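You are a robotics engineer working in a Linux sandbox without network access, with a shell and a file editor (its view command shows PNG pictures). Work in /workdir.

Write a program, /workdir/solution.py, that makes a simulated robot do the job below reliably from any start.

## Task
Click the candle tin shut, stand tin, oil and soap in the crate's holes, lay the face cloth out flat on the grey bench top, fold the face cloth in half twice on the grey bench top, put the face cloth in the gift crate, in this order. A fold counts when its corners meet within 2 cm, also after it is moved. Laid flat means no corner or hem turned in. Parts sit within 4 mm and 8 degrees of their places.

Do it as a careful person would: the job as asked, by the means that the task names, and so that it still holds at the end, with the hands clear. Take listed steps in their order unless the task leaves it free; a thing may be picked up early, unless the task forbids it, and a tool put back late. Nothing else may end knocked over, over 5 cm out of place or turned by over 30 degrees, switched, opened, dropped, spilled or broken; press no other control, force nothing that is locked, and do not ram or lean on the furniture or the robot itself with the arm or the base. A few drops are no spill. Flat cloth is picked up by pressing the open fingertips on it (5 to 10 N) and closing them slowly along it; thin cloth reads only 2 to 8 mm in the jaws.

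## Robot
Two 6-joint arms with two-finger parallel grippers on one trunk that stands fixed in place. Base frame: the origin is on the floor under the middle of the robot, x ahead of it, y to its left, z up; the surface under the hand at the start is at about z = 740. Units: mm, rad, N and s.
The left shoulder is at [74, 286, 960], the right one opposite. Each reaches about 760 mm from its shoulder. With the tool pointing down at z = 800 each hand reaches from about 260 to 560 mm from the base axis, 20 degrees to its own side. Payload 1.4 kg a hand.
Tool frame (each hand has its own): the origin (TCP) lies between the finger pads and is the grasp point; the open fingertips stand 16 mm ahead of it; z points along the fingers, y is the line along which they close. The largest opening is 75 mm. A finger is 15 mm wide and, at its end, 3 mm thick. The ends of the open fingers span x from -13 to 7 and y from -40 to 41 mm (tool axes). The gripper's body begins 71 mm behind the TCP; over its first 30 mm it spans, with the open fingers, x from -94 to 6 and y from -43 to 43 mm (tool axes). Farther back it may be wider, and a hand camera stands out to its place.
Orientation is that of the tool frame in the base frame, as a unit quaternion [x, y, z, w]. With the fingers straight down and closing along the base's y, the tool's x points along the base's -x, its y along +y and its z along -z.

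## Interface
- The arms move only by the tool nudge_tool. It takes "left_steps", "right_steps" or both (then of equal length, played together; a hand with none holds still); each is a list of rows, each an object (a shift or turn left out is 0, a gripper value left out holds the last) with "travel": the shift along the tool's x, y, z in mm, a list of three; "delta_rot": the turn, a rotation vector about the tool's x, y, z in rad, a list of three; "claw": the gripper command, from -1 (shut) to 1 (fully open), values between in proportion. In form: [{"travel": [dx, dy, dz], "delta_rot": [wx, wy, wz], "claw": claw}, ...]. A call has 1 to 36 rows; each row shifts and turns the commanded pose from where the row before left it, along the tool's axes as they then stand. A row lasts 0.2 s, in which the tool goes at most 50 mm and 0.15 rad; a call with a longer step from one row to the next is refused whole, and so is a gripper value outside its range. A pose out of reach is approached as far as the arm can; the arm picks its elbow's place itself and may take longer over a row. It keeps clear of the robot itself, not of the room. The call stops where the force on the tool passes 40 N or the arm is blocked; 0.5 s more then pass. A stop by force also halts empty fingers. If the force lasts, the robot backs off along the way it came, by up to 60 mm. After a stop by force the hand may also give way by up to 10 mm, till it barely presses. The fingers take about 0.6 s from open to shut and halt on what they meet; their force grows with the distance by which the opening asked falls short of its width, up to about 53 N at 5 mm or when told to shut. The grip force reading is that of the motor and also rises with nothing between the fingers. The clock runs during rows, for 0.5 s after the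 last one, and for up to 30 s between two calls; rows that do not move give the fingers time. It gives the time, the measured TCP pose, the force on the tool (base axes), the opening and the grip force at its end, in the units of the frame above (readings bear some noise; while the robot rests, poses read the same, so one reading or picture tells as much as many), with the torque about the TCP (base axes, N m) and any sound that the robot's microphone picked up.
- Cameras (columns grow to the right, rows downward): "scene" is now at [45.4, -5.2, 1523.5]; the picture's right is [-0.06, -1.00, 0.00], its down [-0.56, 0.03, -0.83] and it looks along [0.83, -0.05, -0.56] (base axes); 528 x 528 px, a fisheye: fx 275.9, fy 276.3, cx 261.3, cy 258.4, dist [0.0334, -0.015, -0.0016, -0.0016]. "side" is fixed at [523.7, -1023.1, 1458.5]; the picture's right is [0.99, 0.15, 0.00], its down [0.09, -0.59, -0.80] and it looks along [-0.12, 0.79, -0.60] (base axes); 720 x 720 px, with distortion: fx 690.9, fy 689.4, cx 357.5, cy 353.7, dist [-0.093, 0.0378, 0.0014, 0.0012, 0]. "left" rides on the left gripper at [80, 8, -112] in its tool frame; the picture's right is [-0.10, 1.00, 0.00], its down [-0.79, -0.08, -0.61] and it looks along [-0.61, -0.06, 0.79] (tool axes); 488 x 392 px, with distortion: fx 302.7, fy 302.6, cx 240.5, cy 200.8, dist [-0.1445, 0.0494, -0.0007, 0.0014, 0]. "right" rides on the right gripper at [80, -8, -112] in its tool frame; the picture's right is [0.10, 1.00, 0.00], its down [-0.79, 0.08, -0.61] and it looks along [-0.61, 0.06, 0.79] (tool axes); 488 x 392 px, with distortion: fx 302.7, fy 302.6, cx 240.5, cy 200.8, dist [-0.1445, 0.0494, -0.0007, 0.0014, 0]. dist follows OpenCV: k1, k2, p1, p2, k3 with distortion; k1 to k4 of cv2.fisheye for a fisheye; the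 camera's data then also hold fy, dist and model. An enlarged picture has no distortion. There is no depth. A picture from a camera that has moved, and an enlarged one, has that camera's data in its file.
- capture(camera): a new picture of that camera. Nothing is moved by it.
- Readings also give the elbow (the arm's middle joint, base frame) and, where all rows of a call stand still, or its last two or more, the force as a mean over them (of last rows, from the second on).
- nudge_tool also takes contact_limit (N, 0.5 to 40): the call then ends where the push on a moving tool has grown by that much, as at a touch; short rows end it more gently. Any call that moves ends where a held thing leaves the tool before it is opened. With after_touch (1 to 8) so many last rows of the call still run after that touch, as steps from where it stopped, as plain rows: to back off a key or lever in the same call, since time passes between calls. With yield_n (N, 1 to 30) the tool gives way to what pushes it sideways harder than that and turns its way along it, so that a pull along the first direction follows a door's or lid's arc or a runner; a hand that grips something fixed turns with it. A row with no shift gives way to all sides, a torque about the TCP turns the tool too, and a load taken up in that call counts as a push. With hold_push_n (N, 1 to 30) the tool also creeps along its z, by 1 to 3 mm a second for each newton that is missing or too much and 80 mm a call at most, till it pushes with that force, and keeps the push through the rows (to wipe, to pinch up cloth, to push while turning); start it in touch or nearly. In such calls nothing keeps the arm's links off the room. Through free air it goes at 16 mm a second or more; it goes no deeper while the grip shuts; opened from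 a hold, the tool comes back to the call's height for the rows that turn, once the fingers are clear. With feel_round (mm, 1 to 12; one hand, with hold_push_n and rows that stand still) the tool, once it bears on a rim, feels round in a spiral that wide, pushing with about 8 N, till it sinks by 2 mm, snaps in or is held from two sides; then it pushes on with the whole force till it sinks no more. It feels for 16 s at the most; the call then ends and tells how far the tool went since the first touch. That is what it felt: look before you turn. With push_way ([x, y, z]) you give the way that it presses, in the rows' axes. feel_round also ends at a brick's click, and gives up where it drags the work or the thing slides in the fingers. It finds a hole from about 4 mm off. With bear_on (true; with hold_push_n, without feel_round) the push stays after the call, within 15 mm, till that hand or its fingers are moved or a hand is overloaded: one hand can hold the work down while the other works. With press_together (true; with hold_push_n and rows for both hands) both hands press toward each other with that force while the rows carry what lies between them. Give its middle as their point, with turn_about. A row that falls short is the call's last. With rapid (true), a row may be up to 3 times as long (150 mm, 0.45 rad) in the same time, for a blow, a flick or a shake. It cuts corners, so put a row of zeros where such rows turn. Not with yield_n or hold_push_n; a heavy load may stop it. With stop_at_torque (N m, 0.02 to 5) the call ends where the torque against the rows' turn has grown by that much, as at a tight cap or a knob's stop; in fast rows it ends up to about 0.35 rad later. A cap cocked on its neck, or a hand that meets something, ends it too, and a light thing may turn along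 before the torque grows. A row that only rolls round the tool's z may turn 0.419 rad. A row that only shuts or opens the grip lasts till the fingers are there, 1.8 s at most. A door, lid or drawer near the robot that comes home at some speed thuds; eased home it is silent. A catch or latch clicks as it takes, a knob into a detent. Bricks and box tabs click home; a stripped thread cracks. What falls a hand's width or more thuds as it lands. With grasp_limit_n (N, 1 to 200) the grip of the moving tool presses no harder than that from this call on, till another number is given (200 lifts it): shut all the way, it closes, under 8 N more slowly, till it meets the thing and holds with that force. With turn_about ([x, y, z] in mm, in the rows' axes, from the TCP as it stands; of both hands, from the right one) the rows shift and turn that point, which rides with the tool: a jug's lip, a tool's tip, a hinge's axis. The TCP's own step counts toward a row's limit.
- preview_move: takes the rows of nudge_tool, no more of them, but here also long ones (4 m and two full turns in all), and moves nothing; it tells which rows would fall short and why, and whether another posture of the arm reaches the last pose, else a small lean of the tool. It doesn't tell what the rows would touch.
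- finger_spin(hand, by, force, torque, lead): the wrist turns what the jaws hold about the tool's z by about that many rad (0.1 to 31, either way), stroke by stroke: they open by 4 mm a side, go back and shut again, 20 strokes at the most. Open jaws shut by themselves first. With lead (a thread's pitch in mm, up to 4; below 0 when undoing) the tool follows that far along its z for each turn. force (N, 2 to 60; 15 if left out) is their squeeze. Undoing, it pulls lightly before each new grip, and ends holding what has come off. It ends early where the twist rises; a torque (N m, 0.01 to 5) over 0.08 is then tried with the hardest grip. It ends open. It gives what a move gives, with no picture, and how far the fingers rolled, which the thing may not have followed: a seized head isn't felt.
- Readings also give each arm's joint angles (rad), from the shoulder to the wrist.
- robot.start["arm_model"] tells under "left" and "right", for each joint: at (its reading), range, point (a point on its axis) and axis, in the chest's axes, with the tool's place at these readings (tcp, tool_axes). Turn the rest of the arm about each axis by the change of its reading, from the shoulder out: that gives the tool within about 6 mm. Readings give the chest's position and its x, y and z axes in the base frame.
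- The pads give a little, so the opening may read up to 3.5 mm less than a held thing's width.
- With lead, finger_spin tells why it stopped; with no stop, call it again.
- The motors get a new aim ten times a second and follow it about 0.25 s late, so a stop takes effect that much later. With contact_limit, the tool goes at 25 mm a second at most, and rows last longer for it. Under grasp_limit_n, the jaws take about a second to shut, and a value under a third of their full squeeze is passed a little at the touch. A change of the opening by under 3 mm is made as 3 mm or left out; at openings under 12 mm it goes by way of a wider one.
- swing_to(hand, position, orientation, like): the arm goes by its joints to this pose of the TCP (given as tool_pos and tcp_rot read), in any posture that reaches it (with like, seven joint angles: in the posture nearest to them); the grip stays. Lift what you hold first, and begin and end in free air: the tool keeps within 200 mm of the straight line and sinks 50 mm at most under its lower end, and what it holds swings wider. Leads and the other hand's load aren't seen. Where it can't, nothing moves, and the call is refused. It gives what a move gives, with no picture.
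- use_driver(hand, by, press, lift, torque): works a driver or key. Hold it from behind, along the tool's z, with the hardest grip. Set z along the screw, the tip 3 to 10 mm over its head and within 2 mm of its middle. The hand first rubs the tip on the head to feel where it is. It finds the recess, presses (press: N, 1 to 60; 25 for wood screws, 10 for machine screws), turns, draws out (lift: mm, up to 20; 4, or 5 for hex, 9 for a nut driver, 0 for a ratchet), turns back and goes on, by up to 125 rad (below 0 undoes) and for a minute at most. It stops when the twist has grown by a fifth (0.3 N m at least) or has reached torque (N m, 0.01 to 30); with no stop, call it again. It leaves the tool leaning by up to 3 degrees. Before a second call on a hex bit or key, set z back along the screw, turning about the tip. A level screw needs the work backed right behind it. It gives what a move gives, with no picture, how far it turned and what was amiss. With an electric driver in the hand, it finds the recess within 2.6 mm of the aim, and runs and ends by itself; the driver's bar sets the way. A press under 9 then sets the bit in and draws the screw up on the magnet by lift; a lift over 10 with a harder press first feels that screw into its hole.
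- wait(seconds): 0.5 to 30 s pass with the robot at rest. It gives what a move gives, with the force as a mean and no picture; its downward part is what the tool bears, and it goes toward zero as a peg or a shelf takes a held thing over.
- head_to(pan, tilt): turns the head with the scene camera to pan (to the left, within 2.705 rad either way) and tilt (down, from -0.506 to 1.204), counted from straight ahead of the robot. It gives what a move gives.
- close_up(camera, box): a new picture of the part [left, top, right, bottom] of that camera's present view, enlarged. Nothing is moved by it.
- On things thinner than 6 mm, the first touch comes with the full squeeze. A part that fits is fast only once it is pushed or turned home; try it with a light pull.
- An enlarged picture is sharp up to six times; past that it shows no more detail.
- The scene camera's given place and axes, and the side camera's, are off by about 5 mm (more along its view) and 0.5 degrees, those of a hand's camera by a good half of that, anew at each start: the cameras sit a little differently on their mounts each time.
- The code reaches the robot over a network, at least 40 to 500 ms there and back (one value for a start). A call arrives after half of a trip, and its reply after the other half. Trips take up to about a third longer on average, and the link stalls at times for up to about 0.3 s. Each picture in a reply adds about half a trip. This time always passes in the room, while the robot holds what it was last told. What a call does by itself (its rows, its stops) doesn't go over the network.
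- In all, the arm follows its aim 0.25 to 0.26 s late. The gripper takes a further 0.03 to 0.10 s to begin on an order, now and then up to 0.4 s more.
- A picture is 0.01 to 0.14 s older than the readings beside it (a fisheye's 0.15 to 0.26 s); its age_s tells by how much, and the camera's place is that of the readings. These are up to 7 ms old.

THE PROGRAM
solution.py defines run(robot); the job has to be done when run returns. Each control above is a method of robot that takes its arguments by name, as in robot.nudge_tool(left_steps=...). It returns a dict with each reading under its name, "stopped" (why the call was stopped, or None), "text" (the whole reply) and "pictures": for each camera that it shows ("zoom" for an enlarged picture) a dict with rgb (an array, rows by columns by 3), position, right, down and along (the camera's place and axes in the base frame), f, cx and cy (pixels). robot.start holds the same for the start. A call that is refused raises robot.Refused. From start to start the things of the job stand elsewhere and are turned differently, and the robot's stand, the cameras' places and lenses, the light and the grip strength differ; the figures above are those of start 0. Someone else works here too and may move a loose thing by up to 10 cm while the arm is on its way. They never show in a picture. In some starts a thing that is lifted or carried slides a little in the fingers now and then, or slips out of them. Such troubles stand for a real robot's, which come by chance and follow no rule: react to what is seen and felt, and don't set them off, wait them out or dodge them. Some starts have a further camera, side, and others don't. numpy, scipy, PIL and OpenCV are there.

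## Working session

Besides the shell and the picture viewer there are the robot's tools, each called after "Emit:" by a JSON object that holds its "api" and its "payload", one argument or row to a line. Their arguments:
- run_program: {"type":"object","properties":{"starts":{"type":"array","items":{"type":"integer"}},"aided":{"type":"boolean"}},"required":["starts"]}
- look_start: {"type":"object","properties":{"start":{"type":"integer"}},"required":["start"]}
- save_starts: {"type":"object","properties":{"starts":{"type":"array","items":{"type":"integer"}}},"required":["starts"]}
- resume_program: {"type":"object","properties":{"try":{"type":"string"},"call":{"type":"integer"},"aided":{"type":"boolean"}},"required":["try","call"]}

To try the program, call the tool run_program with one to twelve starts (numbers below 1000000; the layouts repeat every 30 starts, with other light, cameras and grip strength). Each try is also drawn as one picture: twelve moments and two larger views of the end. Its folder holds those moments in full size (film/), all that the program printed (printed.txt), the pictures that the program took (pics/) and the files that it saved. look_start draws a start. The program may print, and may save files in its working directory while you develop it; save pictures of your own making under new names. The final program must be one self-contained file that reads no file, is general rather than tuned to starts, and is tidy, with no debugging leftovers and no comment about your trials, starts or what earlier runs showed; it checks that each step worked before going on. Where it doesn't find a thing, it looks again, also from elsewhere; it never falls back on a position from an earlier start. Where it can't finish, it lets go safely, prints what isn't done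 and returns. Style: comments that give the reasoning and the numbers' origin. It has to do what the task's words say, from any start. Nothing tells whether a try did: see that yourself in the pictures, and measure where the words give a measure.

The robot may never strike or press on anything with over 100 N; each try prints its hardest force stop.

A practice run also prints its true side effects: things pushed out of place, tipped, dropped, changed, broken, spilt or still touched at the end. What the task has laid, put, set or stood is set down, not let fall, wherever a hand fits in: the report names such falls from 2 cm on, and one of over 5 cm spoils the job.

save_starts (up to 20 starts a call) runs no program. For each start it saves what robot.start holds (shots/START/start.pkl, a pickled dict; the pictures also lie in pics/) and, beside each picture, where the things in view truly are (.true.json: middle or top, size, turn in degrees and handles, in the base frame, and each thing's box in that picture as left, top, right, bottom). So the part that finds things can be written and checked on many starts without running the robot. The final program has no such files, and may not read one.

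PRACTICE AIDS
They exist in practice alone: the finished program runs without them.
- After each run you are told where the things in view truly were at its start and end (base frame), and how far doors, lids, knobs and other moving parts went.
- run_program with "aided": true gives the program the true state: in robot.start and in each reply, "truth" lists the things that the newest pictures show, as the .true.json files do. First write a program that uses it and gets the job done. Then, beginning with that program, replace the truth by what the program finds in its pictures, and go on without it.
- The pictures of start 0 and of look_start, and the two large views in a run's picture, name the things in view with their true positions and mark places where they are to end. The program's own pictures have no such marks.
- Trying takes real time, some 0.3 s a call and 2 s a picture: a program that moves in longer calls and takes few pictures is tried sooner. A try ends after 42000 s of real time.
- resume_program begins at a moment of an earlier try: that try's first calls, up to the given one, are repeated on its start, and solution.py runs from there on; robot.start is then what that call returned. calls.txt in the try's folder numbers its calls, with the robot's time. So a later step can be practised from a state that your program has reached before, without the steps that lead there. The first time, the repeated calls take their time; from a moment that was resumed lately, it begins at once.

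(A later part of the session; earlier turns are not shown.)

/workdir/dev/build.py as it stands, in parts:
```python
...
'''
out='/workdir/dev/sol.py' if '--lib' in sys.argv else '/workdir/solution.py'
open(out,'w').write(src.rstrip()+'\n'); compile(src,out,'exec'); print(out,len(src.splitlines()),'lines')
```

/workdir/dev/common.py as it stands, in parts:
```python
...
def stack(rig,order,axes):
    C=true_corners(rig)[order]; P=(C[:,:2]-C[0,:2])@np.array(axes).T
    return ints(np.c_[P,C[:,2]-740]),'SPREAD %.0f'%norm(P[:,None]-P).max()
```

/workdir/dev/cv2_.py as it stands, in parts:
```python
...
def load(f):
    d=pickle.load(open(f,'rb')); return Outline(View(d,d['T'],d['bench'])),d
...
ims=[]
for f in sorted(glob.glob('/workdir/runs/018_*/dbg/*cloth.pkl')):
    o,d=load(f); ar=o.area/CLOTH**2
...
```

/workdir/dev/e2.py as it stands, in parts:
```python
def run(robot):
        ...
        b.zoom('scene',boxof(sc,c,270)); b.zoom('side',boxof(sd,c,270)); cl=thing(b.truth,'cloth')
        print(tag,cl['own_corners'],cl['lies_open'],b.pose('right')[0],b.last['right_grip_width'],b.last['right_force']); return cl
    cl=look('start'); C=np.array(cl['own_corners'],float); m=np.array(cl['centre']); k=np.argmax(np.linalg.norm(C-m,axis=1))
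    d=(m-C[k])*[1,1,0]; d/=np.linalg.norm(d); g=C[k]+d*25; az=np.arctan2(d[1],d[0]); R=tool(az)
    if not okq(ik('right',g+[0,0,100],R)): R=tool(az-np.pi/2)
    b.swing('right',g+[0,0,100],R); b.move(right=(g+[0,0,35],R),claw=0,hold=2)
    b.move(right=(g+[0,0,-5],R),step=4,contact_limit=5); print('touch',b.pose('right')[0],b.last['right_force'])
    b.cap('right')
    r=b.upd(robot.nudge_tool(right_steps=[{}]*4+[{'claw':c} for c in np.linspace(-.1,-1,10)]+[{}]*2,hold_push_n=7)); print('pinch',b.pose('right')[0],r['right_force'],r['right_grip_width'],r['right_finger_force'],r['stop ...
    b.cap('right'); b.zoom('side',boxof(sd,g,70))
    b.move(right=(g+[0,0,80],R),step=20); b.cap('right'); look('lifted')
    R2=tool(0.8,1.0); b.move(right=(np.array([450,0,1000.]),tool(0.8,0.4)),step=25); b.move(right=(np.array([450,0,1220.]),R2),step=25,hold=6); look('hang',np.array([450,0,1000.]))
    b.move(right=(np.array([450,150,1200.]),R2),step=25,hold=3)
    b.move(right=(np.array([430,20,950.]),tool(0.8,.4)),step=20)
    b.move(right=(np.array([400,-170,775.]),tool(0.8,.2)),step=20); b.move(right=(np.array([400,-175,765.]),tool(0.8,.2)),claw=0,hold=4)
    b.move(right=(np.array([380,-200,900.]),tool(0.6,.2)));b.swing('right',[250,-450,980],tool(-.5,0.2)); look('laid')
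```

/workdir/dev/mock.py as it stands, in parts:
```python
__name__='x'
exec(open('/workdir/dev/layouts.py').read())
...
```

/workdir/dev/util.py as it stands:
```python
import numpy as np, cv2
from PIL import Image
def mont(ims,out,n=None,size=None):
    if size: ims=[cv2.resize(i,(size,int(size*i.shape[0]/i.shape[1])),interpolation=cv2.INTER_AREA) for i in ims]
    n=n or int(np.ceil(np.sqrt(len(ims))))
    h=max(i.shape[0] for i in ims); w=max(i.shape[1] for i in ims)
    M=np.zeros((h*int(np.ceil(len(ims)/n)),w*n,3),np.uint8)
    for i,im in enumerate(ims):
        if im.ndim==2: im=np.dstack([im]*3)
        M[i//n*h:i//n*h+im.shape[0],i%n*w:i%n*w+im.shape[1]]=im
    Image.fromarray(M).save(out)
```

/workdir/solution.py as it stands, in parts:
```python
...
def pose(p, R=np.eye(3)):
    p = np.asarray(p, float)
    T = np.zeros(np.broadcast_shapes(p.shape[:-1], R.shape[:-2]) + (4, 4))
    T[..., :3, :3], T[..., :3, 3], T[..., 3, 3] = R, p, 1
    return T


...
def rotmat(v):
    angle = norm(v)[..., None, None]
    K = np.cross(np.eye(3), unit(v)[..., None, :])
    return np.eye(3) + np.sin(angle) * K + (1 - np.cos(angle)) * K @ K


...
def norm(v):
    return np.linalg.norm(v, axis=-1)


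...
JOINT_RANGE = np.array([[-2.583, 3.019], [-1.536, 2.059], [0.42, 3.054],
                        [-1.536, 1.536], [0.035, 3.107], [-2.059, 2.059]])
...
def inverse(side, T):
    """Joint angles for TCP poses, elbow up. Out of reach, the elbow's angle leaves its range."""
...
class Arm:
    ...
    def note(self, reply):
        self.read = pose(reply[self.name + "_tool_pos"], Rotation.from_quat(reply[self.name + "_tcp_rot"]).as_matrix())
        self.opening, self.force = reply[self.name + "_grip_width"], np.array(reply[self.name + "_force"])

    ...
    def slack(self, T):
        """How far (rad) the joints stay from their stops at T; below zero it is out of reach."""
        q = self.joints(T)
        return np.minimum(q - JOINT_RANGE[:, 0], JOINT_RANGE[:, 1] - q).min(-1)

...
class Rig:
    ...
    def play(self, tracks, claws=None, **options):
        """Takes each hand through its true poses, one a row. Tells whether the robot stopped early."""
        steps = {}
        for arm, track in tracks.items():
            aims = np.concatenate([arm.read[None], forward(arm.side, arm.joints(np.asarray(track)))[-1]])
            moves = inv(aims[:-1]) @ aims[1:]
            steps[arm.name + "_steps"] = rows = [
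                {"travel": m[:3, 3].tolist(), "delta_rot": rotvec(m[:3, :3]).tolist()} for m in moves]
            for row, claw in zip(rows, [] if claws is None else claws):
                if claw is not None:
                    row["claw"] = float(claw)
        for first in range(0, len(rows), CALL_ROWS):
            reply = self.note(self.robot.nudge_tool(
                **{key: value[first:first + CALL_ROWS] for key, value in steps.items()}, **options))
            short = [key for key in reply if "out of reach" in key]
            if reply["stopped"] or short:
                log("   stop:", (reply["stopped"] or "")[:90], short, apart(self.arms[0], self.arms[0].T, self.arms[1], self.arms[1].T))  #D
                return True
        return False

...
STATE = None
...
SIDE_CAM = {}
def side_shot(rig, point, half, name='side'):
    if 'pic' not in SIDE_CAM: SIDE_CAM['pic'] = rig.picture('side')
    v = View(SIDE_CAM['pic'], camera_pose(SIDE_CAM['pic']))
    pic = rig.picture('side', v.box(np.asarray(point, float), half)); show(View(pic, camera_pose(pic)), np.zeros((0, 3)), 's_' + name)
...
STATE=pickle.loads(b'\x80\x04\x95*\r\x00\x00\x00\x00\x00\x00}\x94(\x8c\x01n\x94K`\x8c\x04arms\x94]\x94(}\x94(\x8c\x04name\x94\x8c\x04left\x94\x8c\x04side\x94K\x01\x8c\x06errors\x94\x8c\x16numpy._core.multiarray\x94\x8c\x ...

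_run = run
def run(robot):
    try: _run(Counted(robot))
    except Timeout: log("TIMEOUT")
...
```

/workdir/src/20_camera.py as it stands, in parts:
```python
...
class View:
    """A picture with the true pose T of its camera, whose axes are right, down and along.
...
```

```bash
cd /workdir && cat > dev/dry.py <<'E'
# dry run of solution.py with a kinematic robot: dry.py RUN_DIR CLOTH_PKL_INDEX ; pictures are stubs
import sys,os,glob,pickle,numpy as np
os.makedirs('/tmp/dry',exist_ok=True); os.chdir('/tmp/dry'); open('log.txt','w')
G={'__name__':'x'}; exec(open('/workdir/solution.py').read(),G); globals().update(G)
run_dir='/workdir/runs/'+sys.argv[1]; P=pickle.load(open(sorted(glob.glob(run_dir+'/dbg/*cloth.pkl'))[int(sys.argv[2])],'rb'))
class Refused(Exception): pass
class Robot:
    Refused=Refused
    def __init__(s):
        s.T={a['name']:a['read'].copy() for a in STATE['arms']}; s.w={n:75. for n in s.T}; s.t=STATE['time']; s.start=s.reply()
    def reply(s):
        r=dict(time_s=s.t,stopped=None,text='',truth=[P['truth']] if P['truth'] else [])
        for n,T in s.T.items(): r.update({n+'_tool_pos':T[:3,3].tolist(),n+'_tcp_rot':Rotation.from_matrix(T[:3,:3]).as_quat().tolist(),n+'_grip_width':s.w[n],n+'_force':[0,0,0],n+'_finger_force':0})
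        return r
    def wait(s,seconds): s.t+=seconds; return s.reply()
    def nudge_tool(s,**kw):
        L=[len(kw[n+'_steps']) for n in s.T if n+'_steps' in kw]; assert len(set(L))==1 and 1<=L[0]<=36,L
        for n in s.T:
            for r in kw.get(n+'_steps',[]):
                d,w=np.array(r.get('travel',(0,0,0)),float),np.array(r.get('delta_rot',(0,0,0)),float)
                assert norm(d)<=50 and norm(w)<=.15,('row',d,w); s.T[n]=s.T[n]@pose(d,rotmat(w))
                if 'claw' in r: assert -1<=r['claw']<=1; s.w[n]=max((r['claw']+1)*37.5,8)
                q=inverse(1 if n=='left' else -1,s.T[n]); sl=np.minimum(q-JOINT_RANGE[:,0],JOINT_RANGE[:,1]-q).min()
                if sl<-.02: print('  out of reach',n,s.T[n][:3,3],round(sl,2))
        s.t+=L[0]*.2+.9; return s.reply()
view=View(dict(rgb=P['rgb'],f=P['f'],cx=P['cx'],cy=P['cy']),P['T'],P['bench'])
G['Rig'].overview=lambda s:view; G['Rig'].close_view=lambda s,p,h:view; G['Rig'].hand_view=lambda s,a,box=None:view; G['side_shot']=lambda *a:0
G['run'](Robot()); print(open('log.txt').read())
E
sed -n 1,60p src/20_camera.py; python3 dev/dry.py 024_start37 4 | cut -c1-200
```

```text
# ----------------------------------------------------------------- cameras
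# Hue range (degrees) and least strength of each colour, in log-chroma about the bench's grey:
# that takes out the cameras' casts and the shading.
COLOURS = {"pink": (-25, 12, 0.2), "copper": (14, 44, 0.3), "wood": (30, 56, 0.25),
           "dark copper": (14, 31, 0.4), "green": (58, 125, 0.16), "blue": (-165, -110, 0.3)}


def camera_pose(picture):
    return pose(picture["position"], np.array([picture["right"], picture["down"], picture["along"]], float).T)


def depth_in(mask):
    """Each pixel's distance from the outside of a mask."""
    return cv2.distanceTransform(mask.astype(np.uint8), cv2.DIST_L2, 5)


def grown(mask, pixels):
    return depth_in(~mask) <= pixels


def blobs(mask):
    """The connected parts of a mask as (area, centre, label), largest first, and the labels' image."""
    n, labels, stats, centres = cv2.connectedComponentsWithStats(mask.astype(np.uint8))
    return sorted([(stats[i, 4], centres[i], i) for i in range(1, n)], key=lambda b: -b[0]), labels


def painted(outlines, shape):
    mask = np.zeros(shape, np.uint8)
    for corners in outlines:
        hull = cv2.convexHull(np.clip(corners, -2e4, 2e4).astype(np.float32))
        cv2.fillConvexPoly(mask, np.round(hull * 8).astype(np.int32), 1, shift=3)
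    return mask > 0


class View:
    """A picture with the true pose T of its camera, whose axes are right, down and along.
    `screens` are convex bodies, each given by its corners, that hide what lies behind them."""

    def __init__(self, picture, T, bench=None, screens=()):
        self.rgb = np.asarray(picture["rgb"], np.float32)
        self.shape, self.size = self.rgb.shape[:2], np.array(self.rgb.shape[1::-1])
        self.focal = np.array([picture["f"], picture.get("fy", picture["f"])], float)
        self.centre = np.array([picture["cx"], picture["cy"]]) - 0.5       # from a pixel's corner to its middle
        self.fisheye = picture.get("model") == "fisheye"
        k = np.asarray(picture.get("dist", np.zeros(5)), float)
        self.radial = np.r_[k[[3, 2, 1, 0]] if self.fisheye else k[[4, 1, 0]], 1]
        self.tangential = np.zeros(2) if self.fisheye else k[[3, 2]]
        self.T, self.bench, self.screens = T, bench, list(screens)

    @property
    def eye(self):
        return self.T[:3, 3]

    def distort(self, xy):
        r2 = np.minimum((xy ** 2).sum(-1, keepdims=True), 2.5)      # the polynomial holds only so far out
        return xy * (np.polyval(self.radial, r2) + 2 * (xy @ self.tangential)[..., None]) + self.tangential * r2

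    def pixels(self, points):
 180.7 CLOTH area 0.28 sides [147. 150. 158. 160.] true 0.27 [11. 14. 29. 16.] 770.00
 180.7 [[0, 0, 3], [1, 13, 10], [-7, 10, 16], [-21, 5, 23]] SPREAD 23
 180.7 option left -0.81 48.90
 180.7 option left -0.83 36.26
 180.7 option right 0.62 48.90
 180.7 option right -0.14 60.11
 187.3   B down 50.00 [[1, -58, 3], [0, -71, 10], [9, -68, 16], [22, -63, 23]] tips [2, 0, 29] [0 0 0]
 191.8   B slid 50.00 [[1, -58, 3], [0, -71, 10], [9, -68, 16], [22, -63, 23]] tips [54, 0, 29] [0 0 0]
 194.1   B shut 8 [[1, -58, 3], [0, -71, 10], [9, -68, 16], [22, -63, 23]] tips [54, 0, 29] [0 0 0]
 195.6   B up 8 [[1, -58, 3], [0, -71, 10], [9, -68, 16], [22, -63, 23]] tips [54, 0, 59] [0 0 0]
 198.1   B hung 8 [[1, -58, 3], [0, -71, 10], [9, -68, 16], [22, -63, 23]] tips [154, 0, 208] [0 0 0]
 201.8   B laid 8 [[1, -58, 3], [0, -71, 10], [9, -68, 16], [22, -63, 23]] tips [44, 0, 20] [0 0 0]
 205.7   B after 50.00 [[1, -58, 3], [0, -71, 10], [9, -68, 16], [22, -63, 23]] tips [-26, 0, 94] [0 0 0]
 210.7 CLOTH area 0.28 sides [147. 150. 158. 160.] true 0.27 [11. 14. 29. 16.] 770.00
 210.7 RESB 1.05 [[0, 0, 3], [1, 13, 10], [-7, 10, 16], [-21, 5, 23]] SPREAD 23 sides [147, 150, 158, 160]
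```

Emit:
{"api": "resume_program", "payload": {
  "try": "024_start37",
  "call": 96,
  "aided": true
}}

```text
start 37: the program ran to its end; ended at 219 s after 26 calls; force stops 0; side effects: none; picture: runs/025_start37/film.png
truly, at the start (base frame, mm): gift crate middle [533.0, -356.0, 760.0], turned 69.0 degrees; copper candle tin middle [323.0, -200.0, 765.0], turned 147.0 degrees; bath oil bottle middle [333.0, -486.0, 778.0], turned -28.0 degrees; soap cube middle [255.0, -48.0, 757.0], turned 169.0 degrees; copper tin lid middle [304.0, -363.0, 746.0], turned 137.0 degrees; face cloth middle [451.0, 33.0, 763.0], its own corners [[473.0, 97.0, 743.0], [397.0, 36.0, 743.0], [422.0, -125.0, 743.0], [535.0, 110.0, 743.0]], 31% lying open; grey bench top top [473.0, -50.0, 740.0], turned -90.0 degrees; gift crate top [520.0, -392.0, 745.0], turned 69.0 degrees
truly, at the end (base frame, mm): gift crate middle [533.0, -356.0, 760.0], turned 69.0 degrees; copper candle tin middle [323.0, -200.0, 765.0], turned 147.0 degrees; bath oil bottle middle [333.0, -486.0, 778.0], turned -28.0 degrees; soap cube middle [255.0, -48.0, 757.0], turned 169.0 degrees; copper tin lid middle [304.0, -363.0, 746.0], turned 137.0 degrees; face cloth middle [482.0, 102.0, 755.0], its own corners [[539.0, 20.0, 752.0], [538.0, 14.0, 746.0], [524.0, 27.0, 743.0], [538.0, 31.0, 759.0]], 26% lying open; grey bench top top [473.0, -50.0, 740.0], turned -90.0 degrees; gift crate top [520.0, -392.0, 745.0], turned 69.0 degrees
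```

```bash
cd /workdir; cat runs/025*/log.txt | cut -c1-200; cat dev/dm.py; ls runs/025*/dbg
```

```text
 181.9 CLOTH area 0.28 sides [147. 151. 157. 160.] true 0.27 [11. 14. 29. 16.] 770.00
 181.9 [[0, 0, 3], [1, 13, 10], [-7, 10, 16], [-21, 5, 23]] SPREAD 23
 181.9 option left -0.81 48.90
 181.9 option left -0.83 36.26
 181.9 option right 0.62 48.90
 181.9 option right -0.14 60.11
 188.7   B down 50.40 [[1, -58, 3], [0, -71, 10], [9, -68, 16], [22, -63, 23]] tips [2, 2, 29] [-1.6 -0.9  1.7]
 192.9   B slid 50.40 [[29, -56, 3], [29, -71, 9], [38, -70, 15], [51, -66, 22]] tips [53, -1, 25] [-1.5 -4.1  4.4]
 201.1   B shut 7.00 [[36, -56, 13], [34, -70, 18], [45, -69, 26], [56, -64, 26]] tips [54, -1, 23] [-1.2 -0.6  1.1]
 202.3   B up 7.00 [[40, -56, 37], [36, -70, 45], [45, -68, 50], [55, -62, 51]] tips [54, 0, 52] [ 1.5  0.  -1.5]
 205.4   B hung 7.00 [[125, -45, 194], [143, -67, 213], [153, -62, 219], [160, -57, 219]] tips [156, 1, 209] [-4.5 -3.  -1.1]
 209.4   B laid 7.00 [[43, -50, 3], [34, -65, 12], [41, -65, 22], [50, -59, 26]] tips [49, 2, 23] [1.  0.4 2.4]
 213.1   B after 49.80 [[43, -49, 3], [34, -65, 6], [40, -65, 12], [50, -62, 19]] tips [-25, -1, 89] [ 2.4  0.2 -2.2]
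 218.4 CLOTH area 0.27 sides [135. 144. 157. 157.] true 0.26 [ 9. 19. 22. 13.] 773.00
 218.4 RESB 1.05 [[0, 0, 3], [10, 16, 6], [4, 16, 12], [-7, 13, 19]] SPREAD 19 sides [135, 144, 157, 157]
# montage of debug pictures: dm.py run_dir [pattern] [first:last] [cols] [size]
import sys,glob; sys.path.insert(0,'/workdir/dev')
from util import *
a=sys.argv[1:]; pat=a[1] if len(a)>1 else ''
F=[f for d in a[0].split(',') for f in sorted(glob.glob(f'/workdir/runs/{d}/dbg/*.jpg')) if any(p in f.split('/')[-1] for p in pat.split(','))]
if len(a)>2: F=eval('F[%s]'%a[2]) if ':' in a[2] else [F[int(i)] for i in a[2].split(',')]
n=int(a[3]) if len(a)>3 else 4; size=int(a[4]) if len(a)>4 else 1560//n
print([f.split('/')[-1][:-4] for f in F])
mont([cv2.imread(f)[...,::-1] for f in F],'/workdir/dev/m1.png',n,size)
001_cloth.jpg
001_cloth.pkl
002_hand_slid.jpg
003_head_slid.jpg
004_s_slid.jpg
005_hand_up.jpg
006_head_up.jpg
007_s_up.jpg
008_hand_hung.jpg
009_head_hung.jpg
010_s_hung.jpg
011_cloth.jpg
011_cloth.pkl
```

```bash
cd /workdir && python3 dev/dm.py 025_start37 "" : 4
```

```text
['001_cloth', '002_hand_slid', '003_head_slid', '004_s_slid', '005_hand_up', '006_head_up', '007_s_up', '008_hand_hung', '009_head_hung', '010_s_hung', '011_cloth']
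```

View /workdir/dev/m1.png

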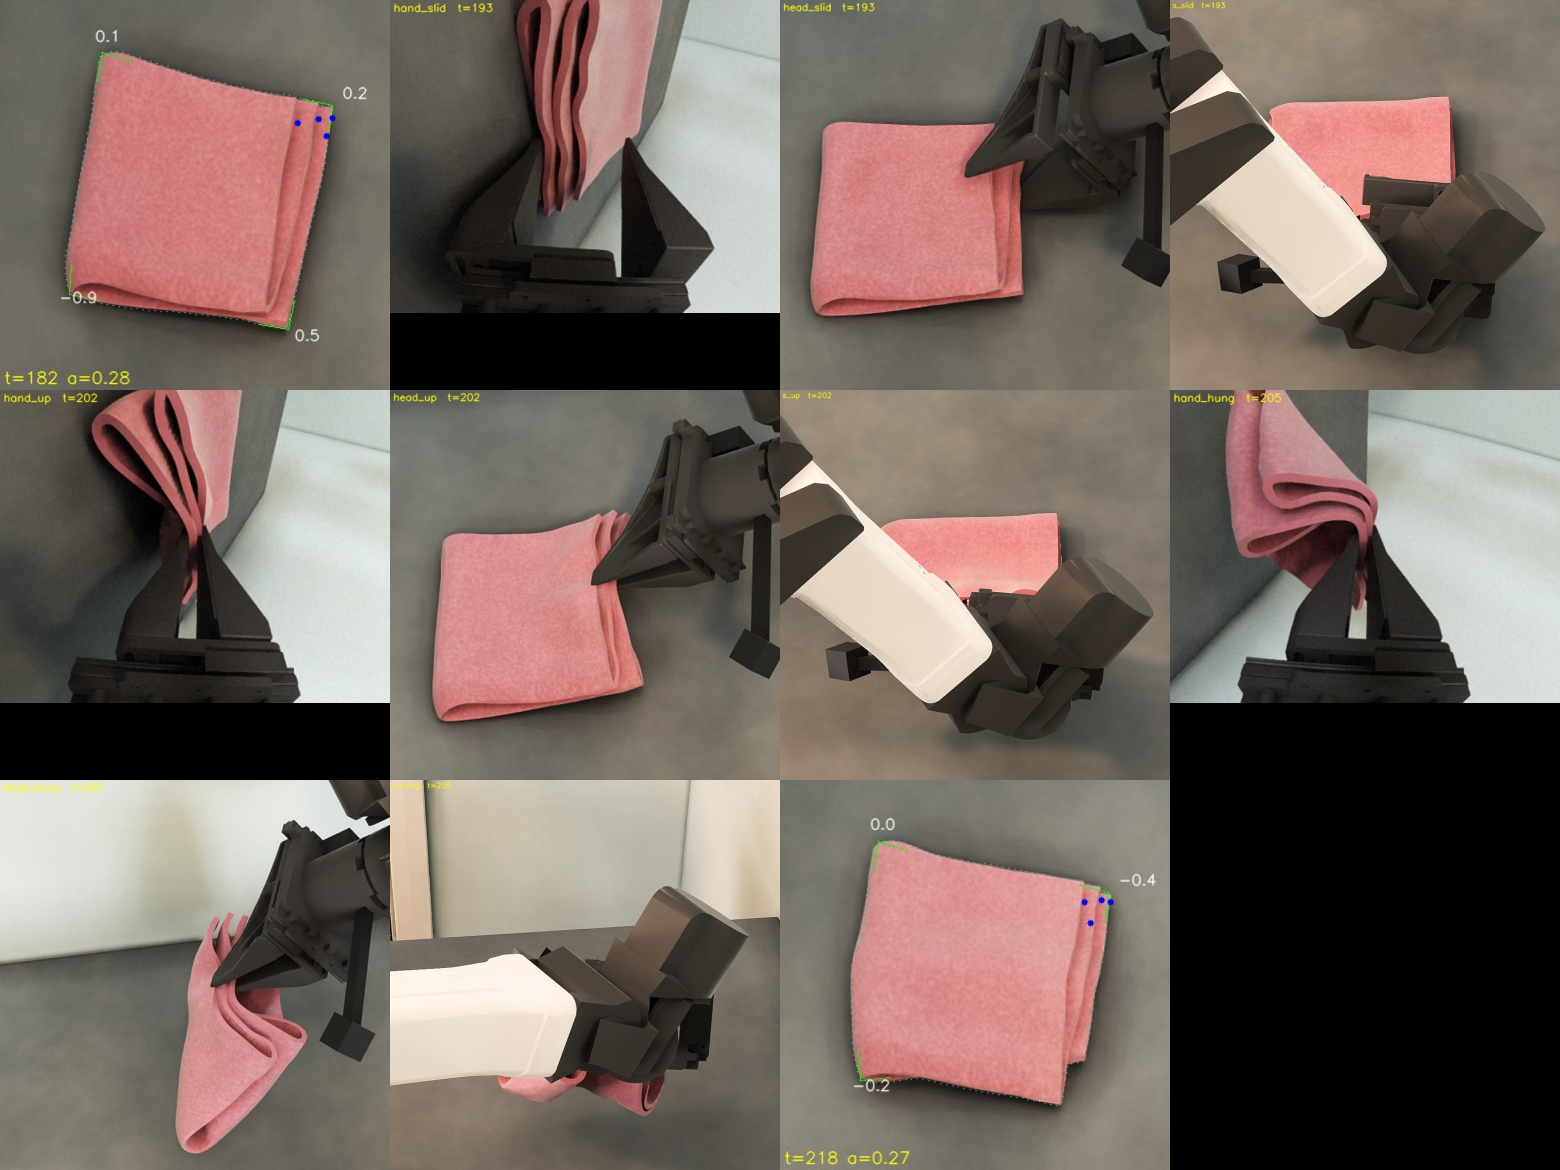

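```bash
cd /workdir
grep "  T f1\|RES1\|outline err" runs/024_start*/log.txt | sed 's/runs.024_start//; s/.log.txt//; s/, /,/g' | cut -c1-170
```

```text
10: 160.4 outline err [[-3,-1],[-2,-2],[2,0],[-1,1]]
10: 160.4   T f1 before [36.2,36.2] [[-290,144,3],[-294,-152,4],[-2,-149,5],[1,148,4]] [[-414,519,245],[-528,-476,246]]
10: 168.0   T f1 down [36.2,36.2] [[-290,144,3],[-294,-152,4],[-2,-149,5],[1,148,4]] [[-280,126,10],[-282,-139,12]]
10: 176.5   T f1 pinched [3.8,3.5] [[-280,145,3],[-275,-150,1],[-10,-151,5],[-9,146,4]] [[-280,129,2],[-280,-137,5]]
10: 181.2   T f1 laid [3.8,3.5] [[-51,137,22],[-51,-150,16],[-8,-150,5],[-7,146,4]] [[-51,124,20],[-55,-137,20]]
10: 191.4   T f1 after [35.9,36.5] [[-2,135,15],[-12,-150,15],[-10,-152,5],[-8,146,3]] [[-409,521,246],[-529,-477,242]]
10: 191.4 RES1 {'aside': -8.0,'short': 52.0} L [6,-11,12] R [-2,1,10] sides [153,300,153,290]
14: 229.7 outline err [[-3,-1],[-2,0],[0,1],[-2,0]]
14: 229.7   T f1 before [35.6,36.3] [[-292,144,3],[-284,-153,3],[0,-147,3],[2,147,3]] [[-547,411,244],[-430,-581,244]]
14: 236.9   T f1 down [35.6,36.3] [[-292,144,3],[-284,-153,3],[0,-147,3],[2,147,3]] [[-281,128,10],[-272,-137,10]]
14: 241.2   T f1 pinched [3.4,3.7] [[-269,137,2],[-267,-154,1],[-16,-154,3],[-13,145,3]] [[-278,125,0],[-270,-139,3]]
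14: 246.4   T f1 laid [3.4,3.4] [[-44,136,24],[-60,-141,14],[-19,-154,3],[-13,145,3]] [[-53,127,19],[-51,-139,19]]
14: 258.0   T f1 after [35.6,36.0] [[5,140,5],[-3,-154,11],[-20,-154,3],[-13,144,3]] [[-544,415,246],[-433,-584,242]]
14: 258.0 RES1 {'aside': -8.0,'short': 52.0} L [19,-4,2] R [17,0,8] sides [298,153,295,154]
17: 150.8 outline err [[-5,-3],[-3,-3],[2,1],[-2,-1]]
17: 150.8   T f1 before [35.6,36.4] [[-291,140,3],[-292,-154,5],[-3,-150,7],[2,149,5]] [[-397,514,247],[-530,-475,246]]
17: 157.3   T f1 down [35.6,36.4] [[-291,140,3],[-292,-154,5],[-3,-150,7],[2,149,5]] [[-285,122,11],[-282,-140,10]]
17: 161.5   T f1 pinched [4.5,3.6] [[-271,139,6],[-281,-147,1],[-9,-152,7],[-6,146,5]] [[-280,123,2],[-280,-136,4]]
17: 166.0   T f1 laid [4.3,3.6] [[-47,137,21],[-53,-151,13],[-5,-150,7],[-6,146,5]] [[-54,123,16],[-51,-139,19]]
17: 175.7   T f1 after [35.8,35.5] [[-11,139,14],[-5,-152,14],[-6,-151,5],[-6,146,5]] [[-399,517,242],[-530,-476,245]]
17: 175.7 RES1 {'aside': -8.0,'short': 52.0} L [-5,-6,9] R [1,-1,9] sides [151,300,155,301]
22: 172.0 outline err [[1,0],[-1,0],[2,1],[2,0]]
22: 172.0   T f1 before [35.6,35.6] [[-294,146,3],[-287,-153,3],[-2,-149,3],[-2,148,3]] [[-562,411,244],[-432,-581,243]]
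22: 179.0   T f1 down [35.6,35.6] [[-294,146,3],[-287,-153,3],[-2,-149,3],[-2,148,3]] [[-281,130,10],[-275,-135,13]]
22: 187.7   T f1 pinched [2.8,3.0] [[-275,142,2],[-274,-150,1],[-13,-153,3],[-10,145,3]] [[-280,126,0],[-273,-131,5]]
22: 192.6   T f1 laid [2.6,2.8] [[-49,140,24],[-62,-148,14],[-11,-153,3],[-10,145,3]] [[-52,125,18],[-53,-141,20]]
22: 203.4   T f1 after [36.2,35.8] [[-11,136,19],[-11,-155,19],[-11,-153,3],[-10,146,3]] [[-559,411,243],[-429,-583,244]]
22: 203.4 RES1 {'aside': -8.0,'short': 52.0} L [-1,-10,16] R [0,-2,16] sides [302,155,297,151]
26: 212.8 outline err [[3,2],[1,2],[4,-1],[5,0]]
26: 212.8   T f1 before [35.8,35.6] [[-293,148,3],[-299,-150,3],[-4,-147,3],[-5,148,4]] [[-551,501,244],[-557,-505,244]]
26: 218.2   T f1 down [35.8,35.6] [[-293,148,3],[-299,-150,3],[-4,-147,3],[-5,148,4]] [[-275,135,9],[-286,-132,11]]
26: 236.8   T f1 pinched [4.6,4.0] [[-270,140,1],[-277,-145,3],[-9,-148,3],[-16,149,4]] [[-271,130,1],[-278,-127,2]]
26: 241.8   T f1 laid [4.2,4.0] [[-53,136,17],[-57,-155,18],[-9,-148,3],[-14,148,6]] [[-52,125,16],[-56,-141,18]]
26: 251.3   T f1 after [35.6,35.8] [[-3,136,13],[-22,-156,13],[-9,-148,3],[-15,149,4]] [[-552,499,247],[-557,-506,244]]
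26: 251.3 RES1 {'aside': -8.0,'short': 52.0} L [12,-13,9] R [-13,-8,10] sides [298,148,296,153]
37: 126.5 outline err [[2,2],[1,2],[2,2],[4,2]]
37: 126.5   T f1 before [36.1,36.1] [[-299,149,3],[-295,-148,5],[-2,-150,3],[-3,145,6]] [[-535,282,243],[-338,-698,248]]
37: 133.2   T f1 down [36.1,36.1] [[-299,149,3],[-295,-148,3],[-2,-150,3],[-3,145,6]] [[-285,135,10],[-282,-130,11]]
37: 137.0   T f1 pinched [3.6,3.6] [[-284,147,2],[-285,-144,1],[-25,-153,3],[-15,143,6]] [[-284,132,3],[-282,-126,7]]
37: 141.7   T f1 laid [3.6,3.6] [[-52,142,17],[-62,-147,14],[-21,-153,3],[-14,142,7]] [[-52,128,17],[-52,-138,21]]
37: 151.7   T f1 after [36.4,36.4] [[-10,141,13],[-9,-155,13],[-22,-154,3],[-16,142,5]] [[-534,282,244],[-330,-700,246]]
37: 151.7 RES1 {'aside': -8.0,'short': 52.0} L [6,-2,8] R [13,-1,10] sides [304,153,301,148]
4: 140.3 outline err [[4,3],[3,2],[3,0],[9,1]]
4: 140.3   T f1 before [36.3,35.8] [[-300,145,3],[-286,-150,13],[-3,-147,3],[-9,146,9]] [[-547,448,245],[-459,-555,243]]
4: 147.5   T f1 down [36.3,35.8] [[-300,145,3],[-288,-152,8],[-3,-147,3],[-9,146,9]] [[-285,131,10],[-271,-132,13]]
4: 156.2   T f1 pinched [3.8,4.0] [[-284,140,3],[-277,-150,3],[-7,-150,3],[-16,148,9]] [[-283,127,2],[-270,-130,6]]
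4: 161.6   T f1 laid [3.7,3.8] [[-52,139,21],[-64,-153,12],[-2,-148,3],[-15,147,9]] [[-52,126,18],[-53,-138,19]]
4: 173.1   T f1 after [35.7,36.2] [[-6,140,13],[-2,-152,8],[-2,-147,3],[-15,148,4]] [[-548,448,243],[-457,-555,242]]
4: 173.1 RES1 {'aside': -8.0,'short': 52.0} L [9,-8,9] R [0,-5,5] sides [303,152,295,152]
40: 213.0 outline err [[-2,0],[-3,-2],[-1,-1],[2,2]]
40: 213.0   T f1 before [35.6,35.6] [[-293,149,3],[-294,-146,5],[1,-149,3],[-3,148,9]] [[-423,512,246],[-502,-485,242]]
40: 220.0   T f1 down [35.6,35.6] [[-293,149,3],[-294,-146,5],[1,-149,3],[-3,148,9]] [[-284,133,10],[-282,-133,12]]
40: 228.4   T f1 pinched [4.0,3.6] [[-275,150,3],[-273,-143,2],[-10,-151,3],[-10,147,8]] [[-279,136,1],[-280,-130,4]]
40: 233.1   T f1 laid [4.0,3.6] [[-50,134,18],[-47,-151,18],[-8,-150,3],[-10,147,8]] [[-53,121,16],[-52,-138,19]]
40: 243.2   T f1 after [36.0,36.0] [[-13,135,16],[-13,-149,14],[-9,-150,3],[-10,147,8]] [[-423,515,245],[-503,-486,244]]
40: 243.2 RES1 {'aside': -8.0,'short': 52.0} L [-3,-12,8] R [-4,1,11] sides [152,301,155,300]
7: 275.7 outline err [[4,3],[0,1],[2,0],[3,0]]
7: 275.7   T f1 before [36.5,36.3] [[-299,143,7],[-295,-149,3],[-2,-149,3],[-3,150,3]] [[-510,505,246],[-514,-498,244]]
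7: 283.2   T f1 down [36.5,36.3] [[-299,143,6],[-295,-149,3],[-2,-149,3],[-3,150,3]] [[-280,128,12],[-282,-132,11]]
7: 292.3   T f1 pinched [3.7,4.0] [[-286,138,1],[-275,-147,1],[-8,-144,3],[-23,154,3]] [[-281,127,4],[-280,-131,4]]
7: 298.1   T f1 laid [3.6,3.9] [[-60,128,13],[-51,-154,17],[-4,-143,3],[-22,154,3]] [[-51,120,19],[-52,-141,19]]
7: 310.4   T f1 after [35.6,35.8] [[-3,135,13],[-16,-154,17],[-5,-143,3],[-23,154,3]] [[-509,505,243],[-510,-499,241]]
7: 310.4 RES1 {'aside': -8.0,'short': 52.0} L [20,-19,10] R [-11,-11,14] sides [300,148,292,156]
```

```bash
cd /workdir && python3 dev/dm.py '024_start10,024_start14,024_start26,024_start7' "f1_head_laid,f1_hand_laid,f1_head_pinched" : 4
```

```text
['019_f1_head_pinched', '020_f1_head_laid', '021_f1_hand_laid', '022_f1_hand_laid', '020_f1_head_pinched', '021_f1_head_laid', '022_f1_hand_laid', '023_f1_hand_laid', '020_f1_head_pinched', '021_f1_head_laid', '022_f1_hand_laid', '023_f1_hand_laid', '021_f1_head_pinched', '022_f1_head_laid', '023_f1_hand_laid', '024_f1_hand_laid']
```

View /workdir/dev/m1.png

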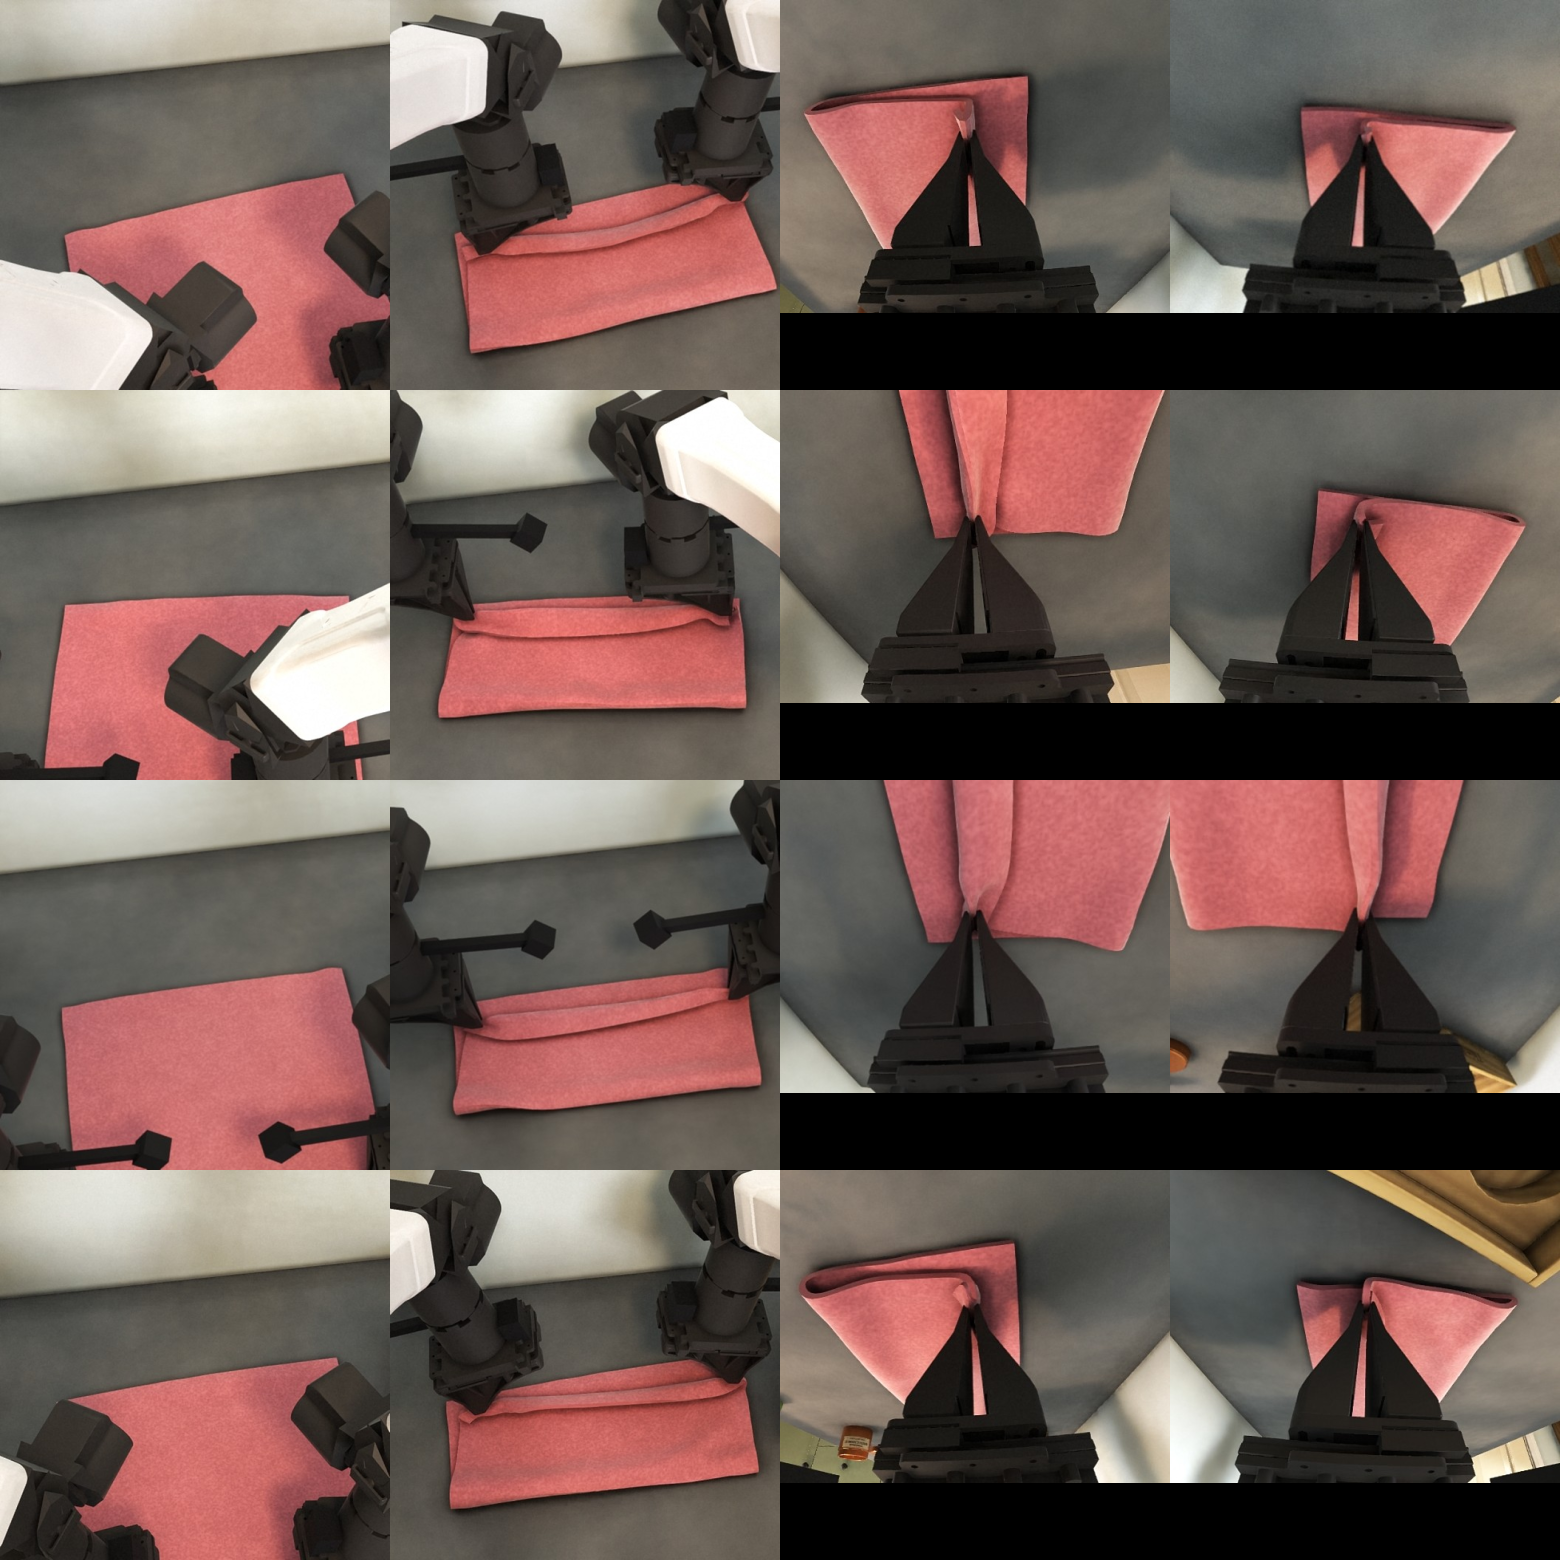

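```bash
cd /workdir
python3 - <<'E'
import numpy as np
r=np.random.default_rng(0); n=200000
def sim(s1=5.5,s2=(7,4),st=4,ex=7,gate1=99,gate2=99):
    e=r.normal(0,1,(n,2,2))*(4.5,s1); ok=(np.linalg.norm(e,axis=2).max(1)<gate1); e=e[ok]; m=len(e); e[:,:,0]+=ex
    e[:,1]+=r.normal(0,2.5,(m,2)); c=r.normal(0,1,(m,2))*s2
    P=np.stack([-e[:,0]/2,e[:,0]/2,c+e[:,1]/2,c-e[:,1]/2],1); sp=lambda P:np.linalg.norm(P[:,:,None]-P[:,None],axis=3).max((1,2))
    a=sp(P); ok2=a<gate2; P=P[ok2]; P[:,0]+=r.normal(0,st,(len(P),2)); P+=r.normal(0,1.5,P.shape)
    return 'g1 %.2f bench<20 %.2f g2 %.2f final %.2f'%(ok.mean(),(a<20).mean(),ok2.mean(),(sp(P)<20).mean())
for kw in [dict(s1=10,s2=(8,8)),{},dict(s2=(3,3)),dict(s2=(3,3),ex=0),dict(gate1=12),dict(gate1=12,gate2=17),dict(s2=(3,3),gate1=12),dict(s2=(3,3),gate1=12,gate2=17),dict(s2=(3,3),ex=0,gate1=14,gate2=17)]: print(kw,sim(**kw))
E
```

```text
{'s1': 10, 's2': (8, 8)} g1 1.00 bench<20 0.54 g2 1.00 final 0.46
{} g1 1.00 bench<20 0.86 g2 1.00 final 0.76
{'s2': (3, 3)} g1 1.00 bench<20 0.97 g2 1.00 final 0.89
{'s2': (3, 3), 'ex': 0} g1 1.00 bench<20 1.00 g2 1.00 final 0.97
{'gate1': 12} g1 0.89 bench<20 0.87 g2 1.00 final 0.79
{'gate1': 12, 'gate2': 17} g1 0.88 bench<20 0.87 g2 0.72 final 0.92
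{'s2': (3, 3), 'gate1': 12} g1 0.88 bench<20 0.99 g2 1.00 final 0.92
{'s2': (3, 3), 'gate1': 12, 'gate2': 17} g1 0.89 bench<20 0.99 g2 0.92 final 0.94
{'s2': (3, 3), 'ex': 0, 'gate1': 14, 'gate2': 17} g1 0.96 bench<20 1.00 g2 0.99 final 0.98
```

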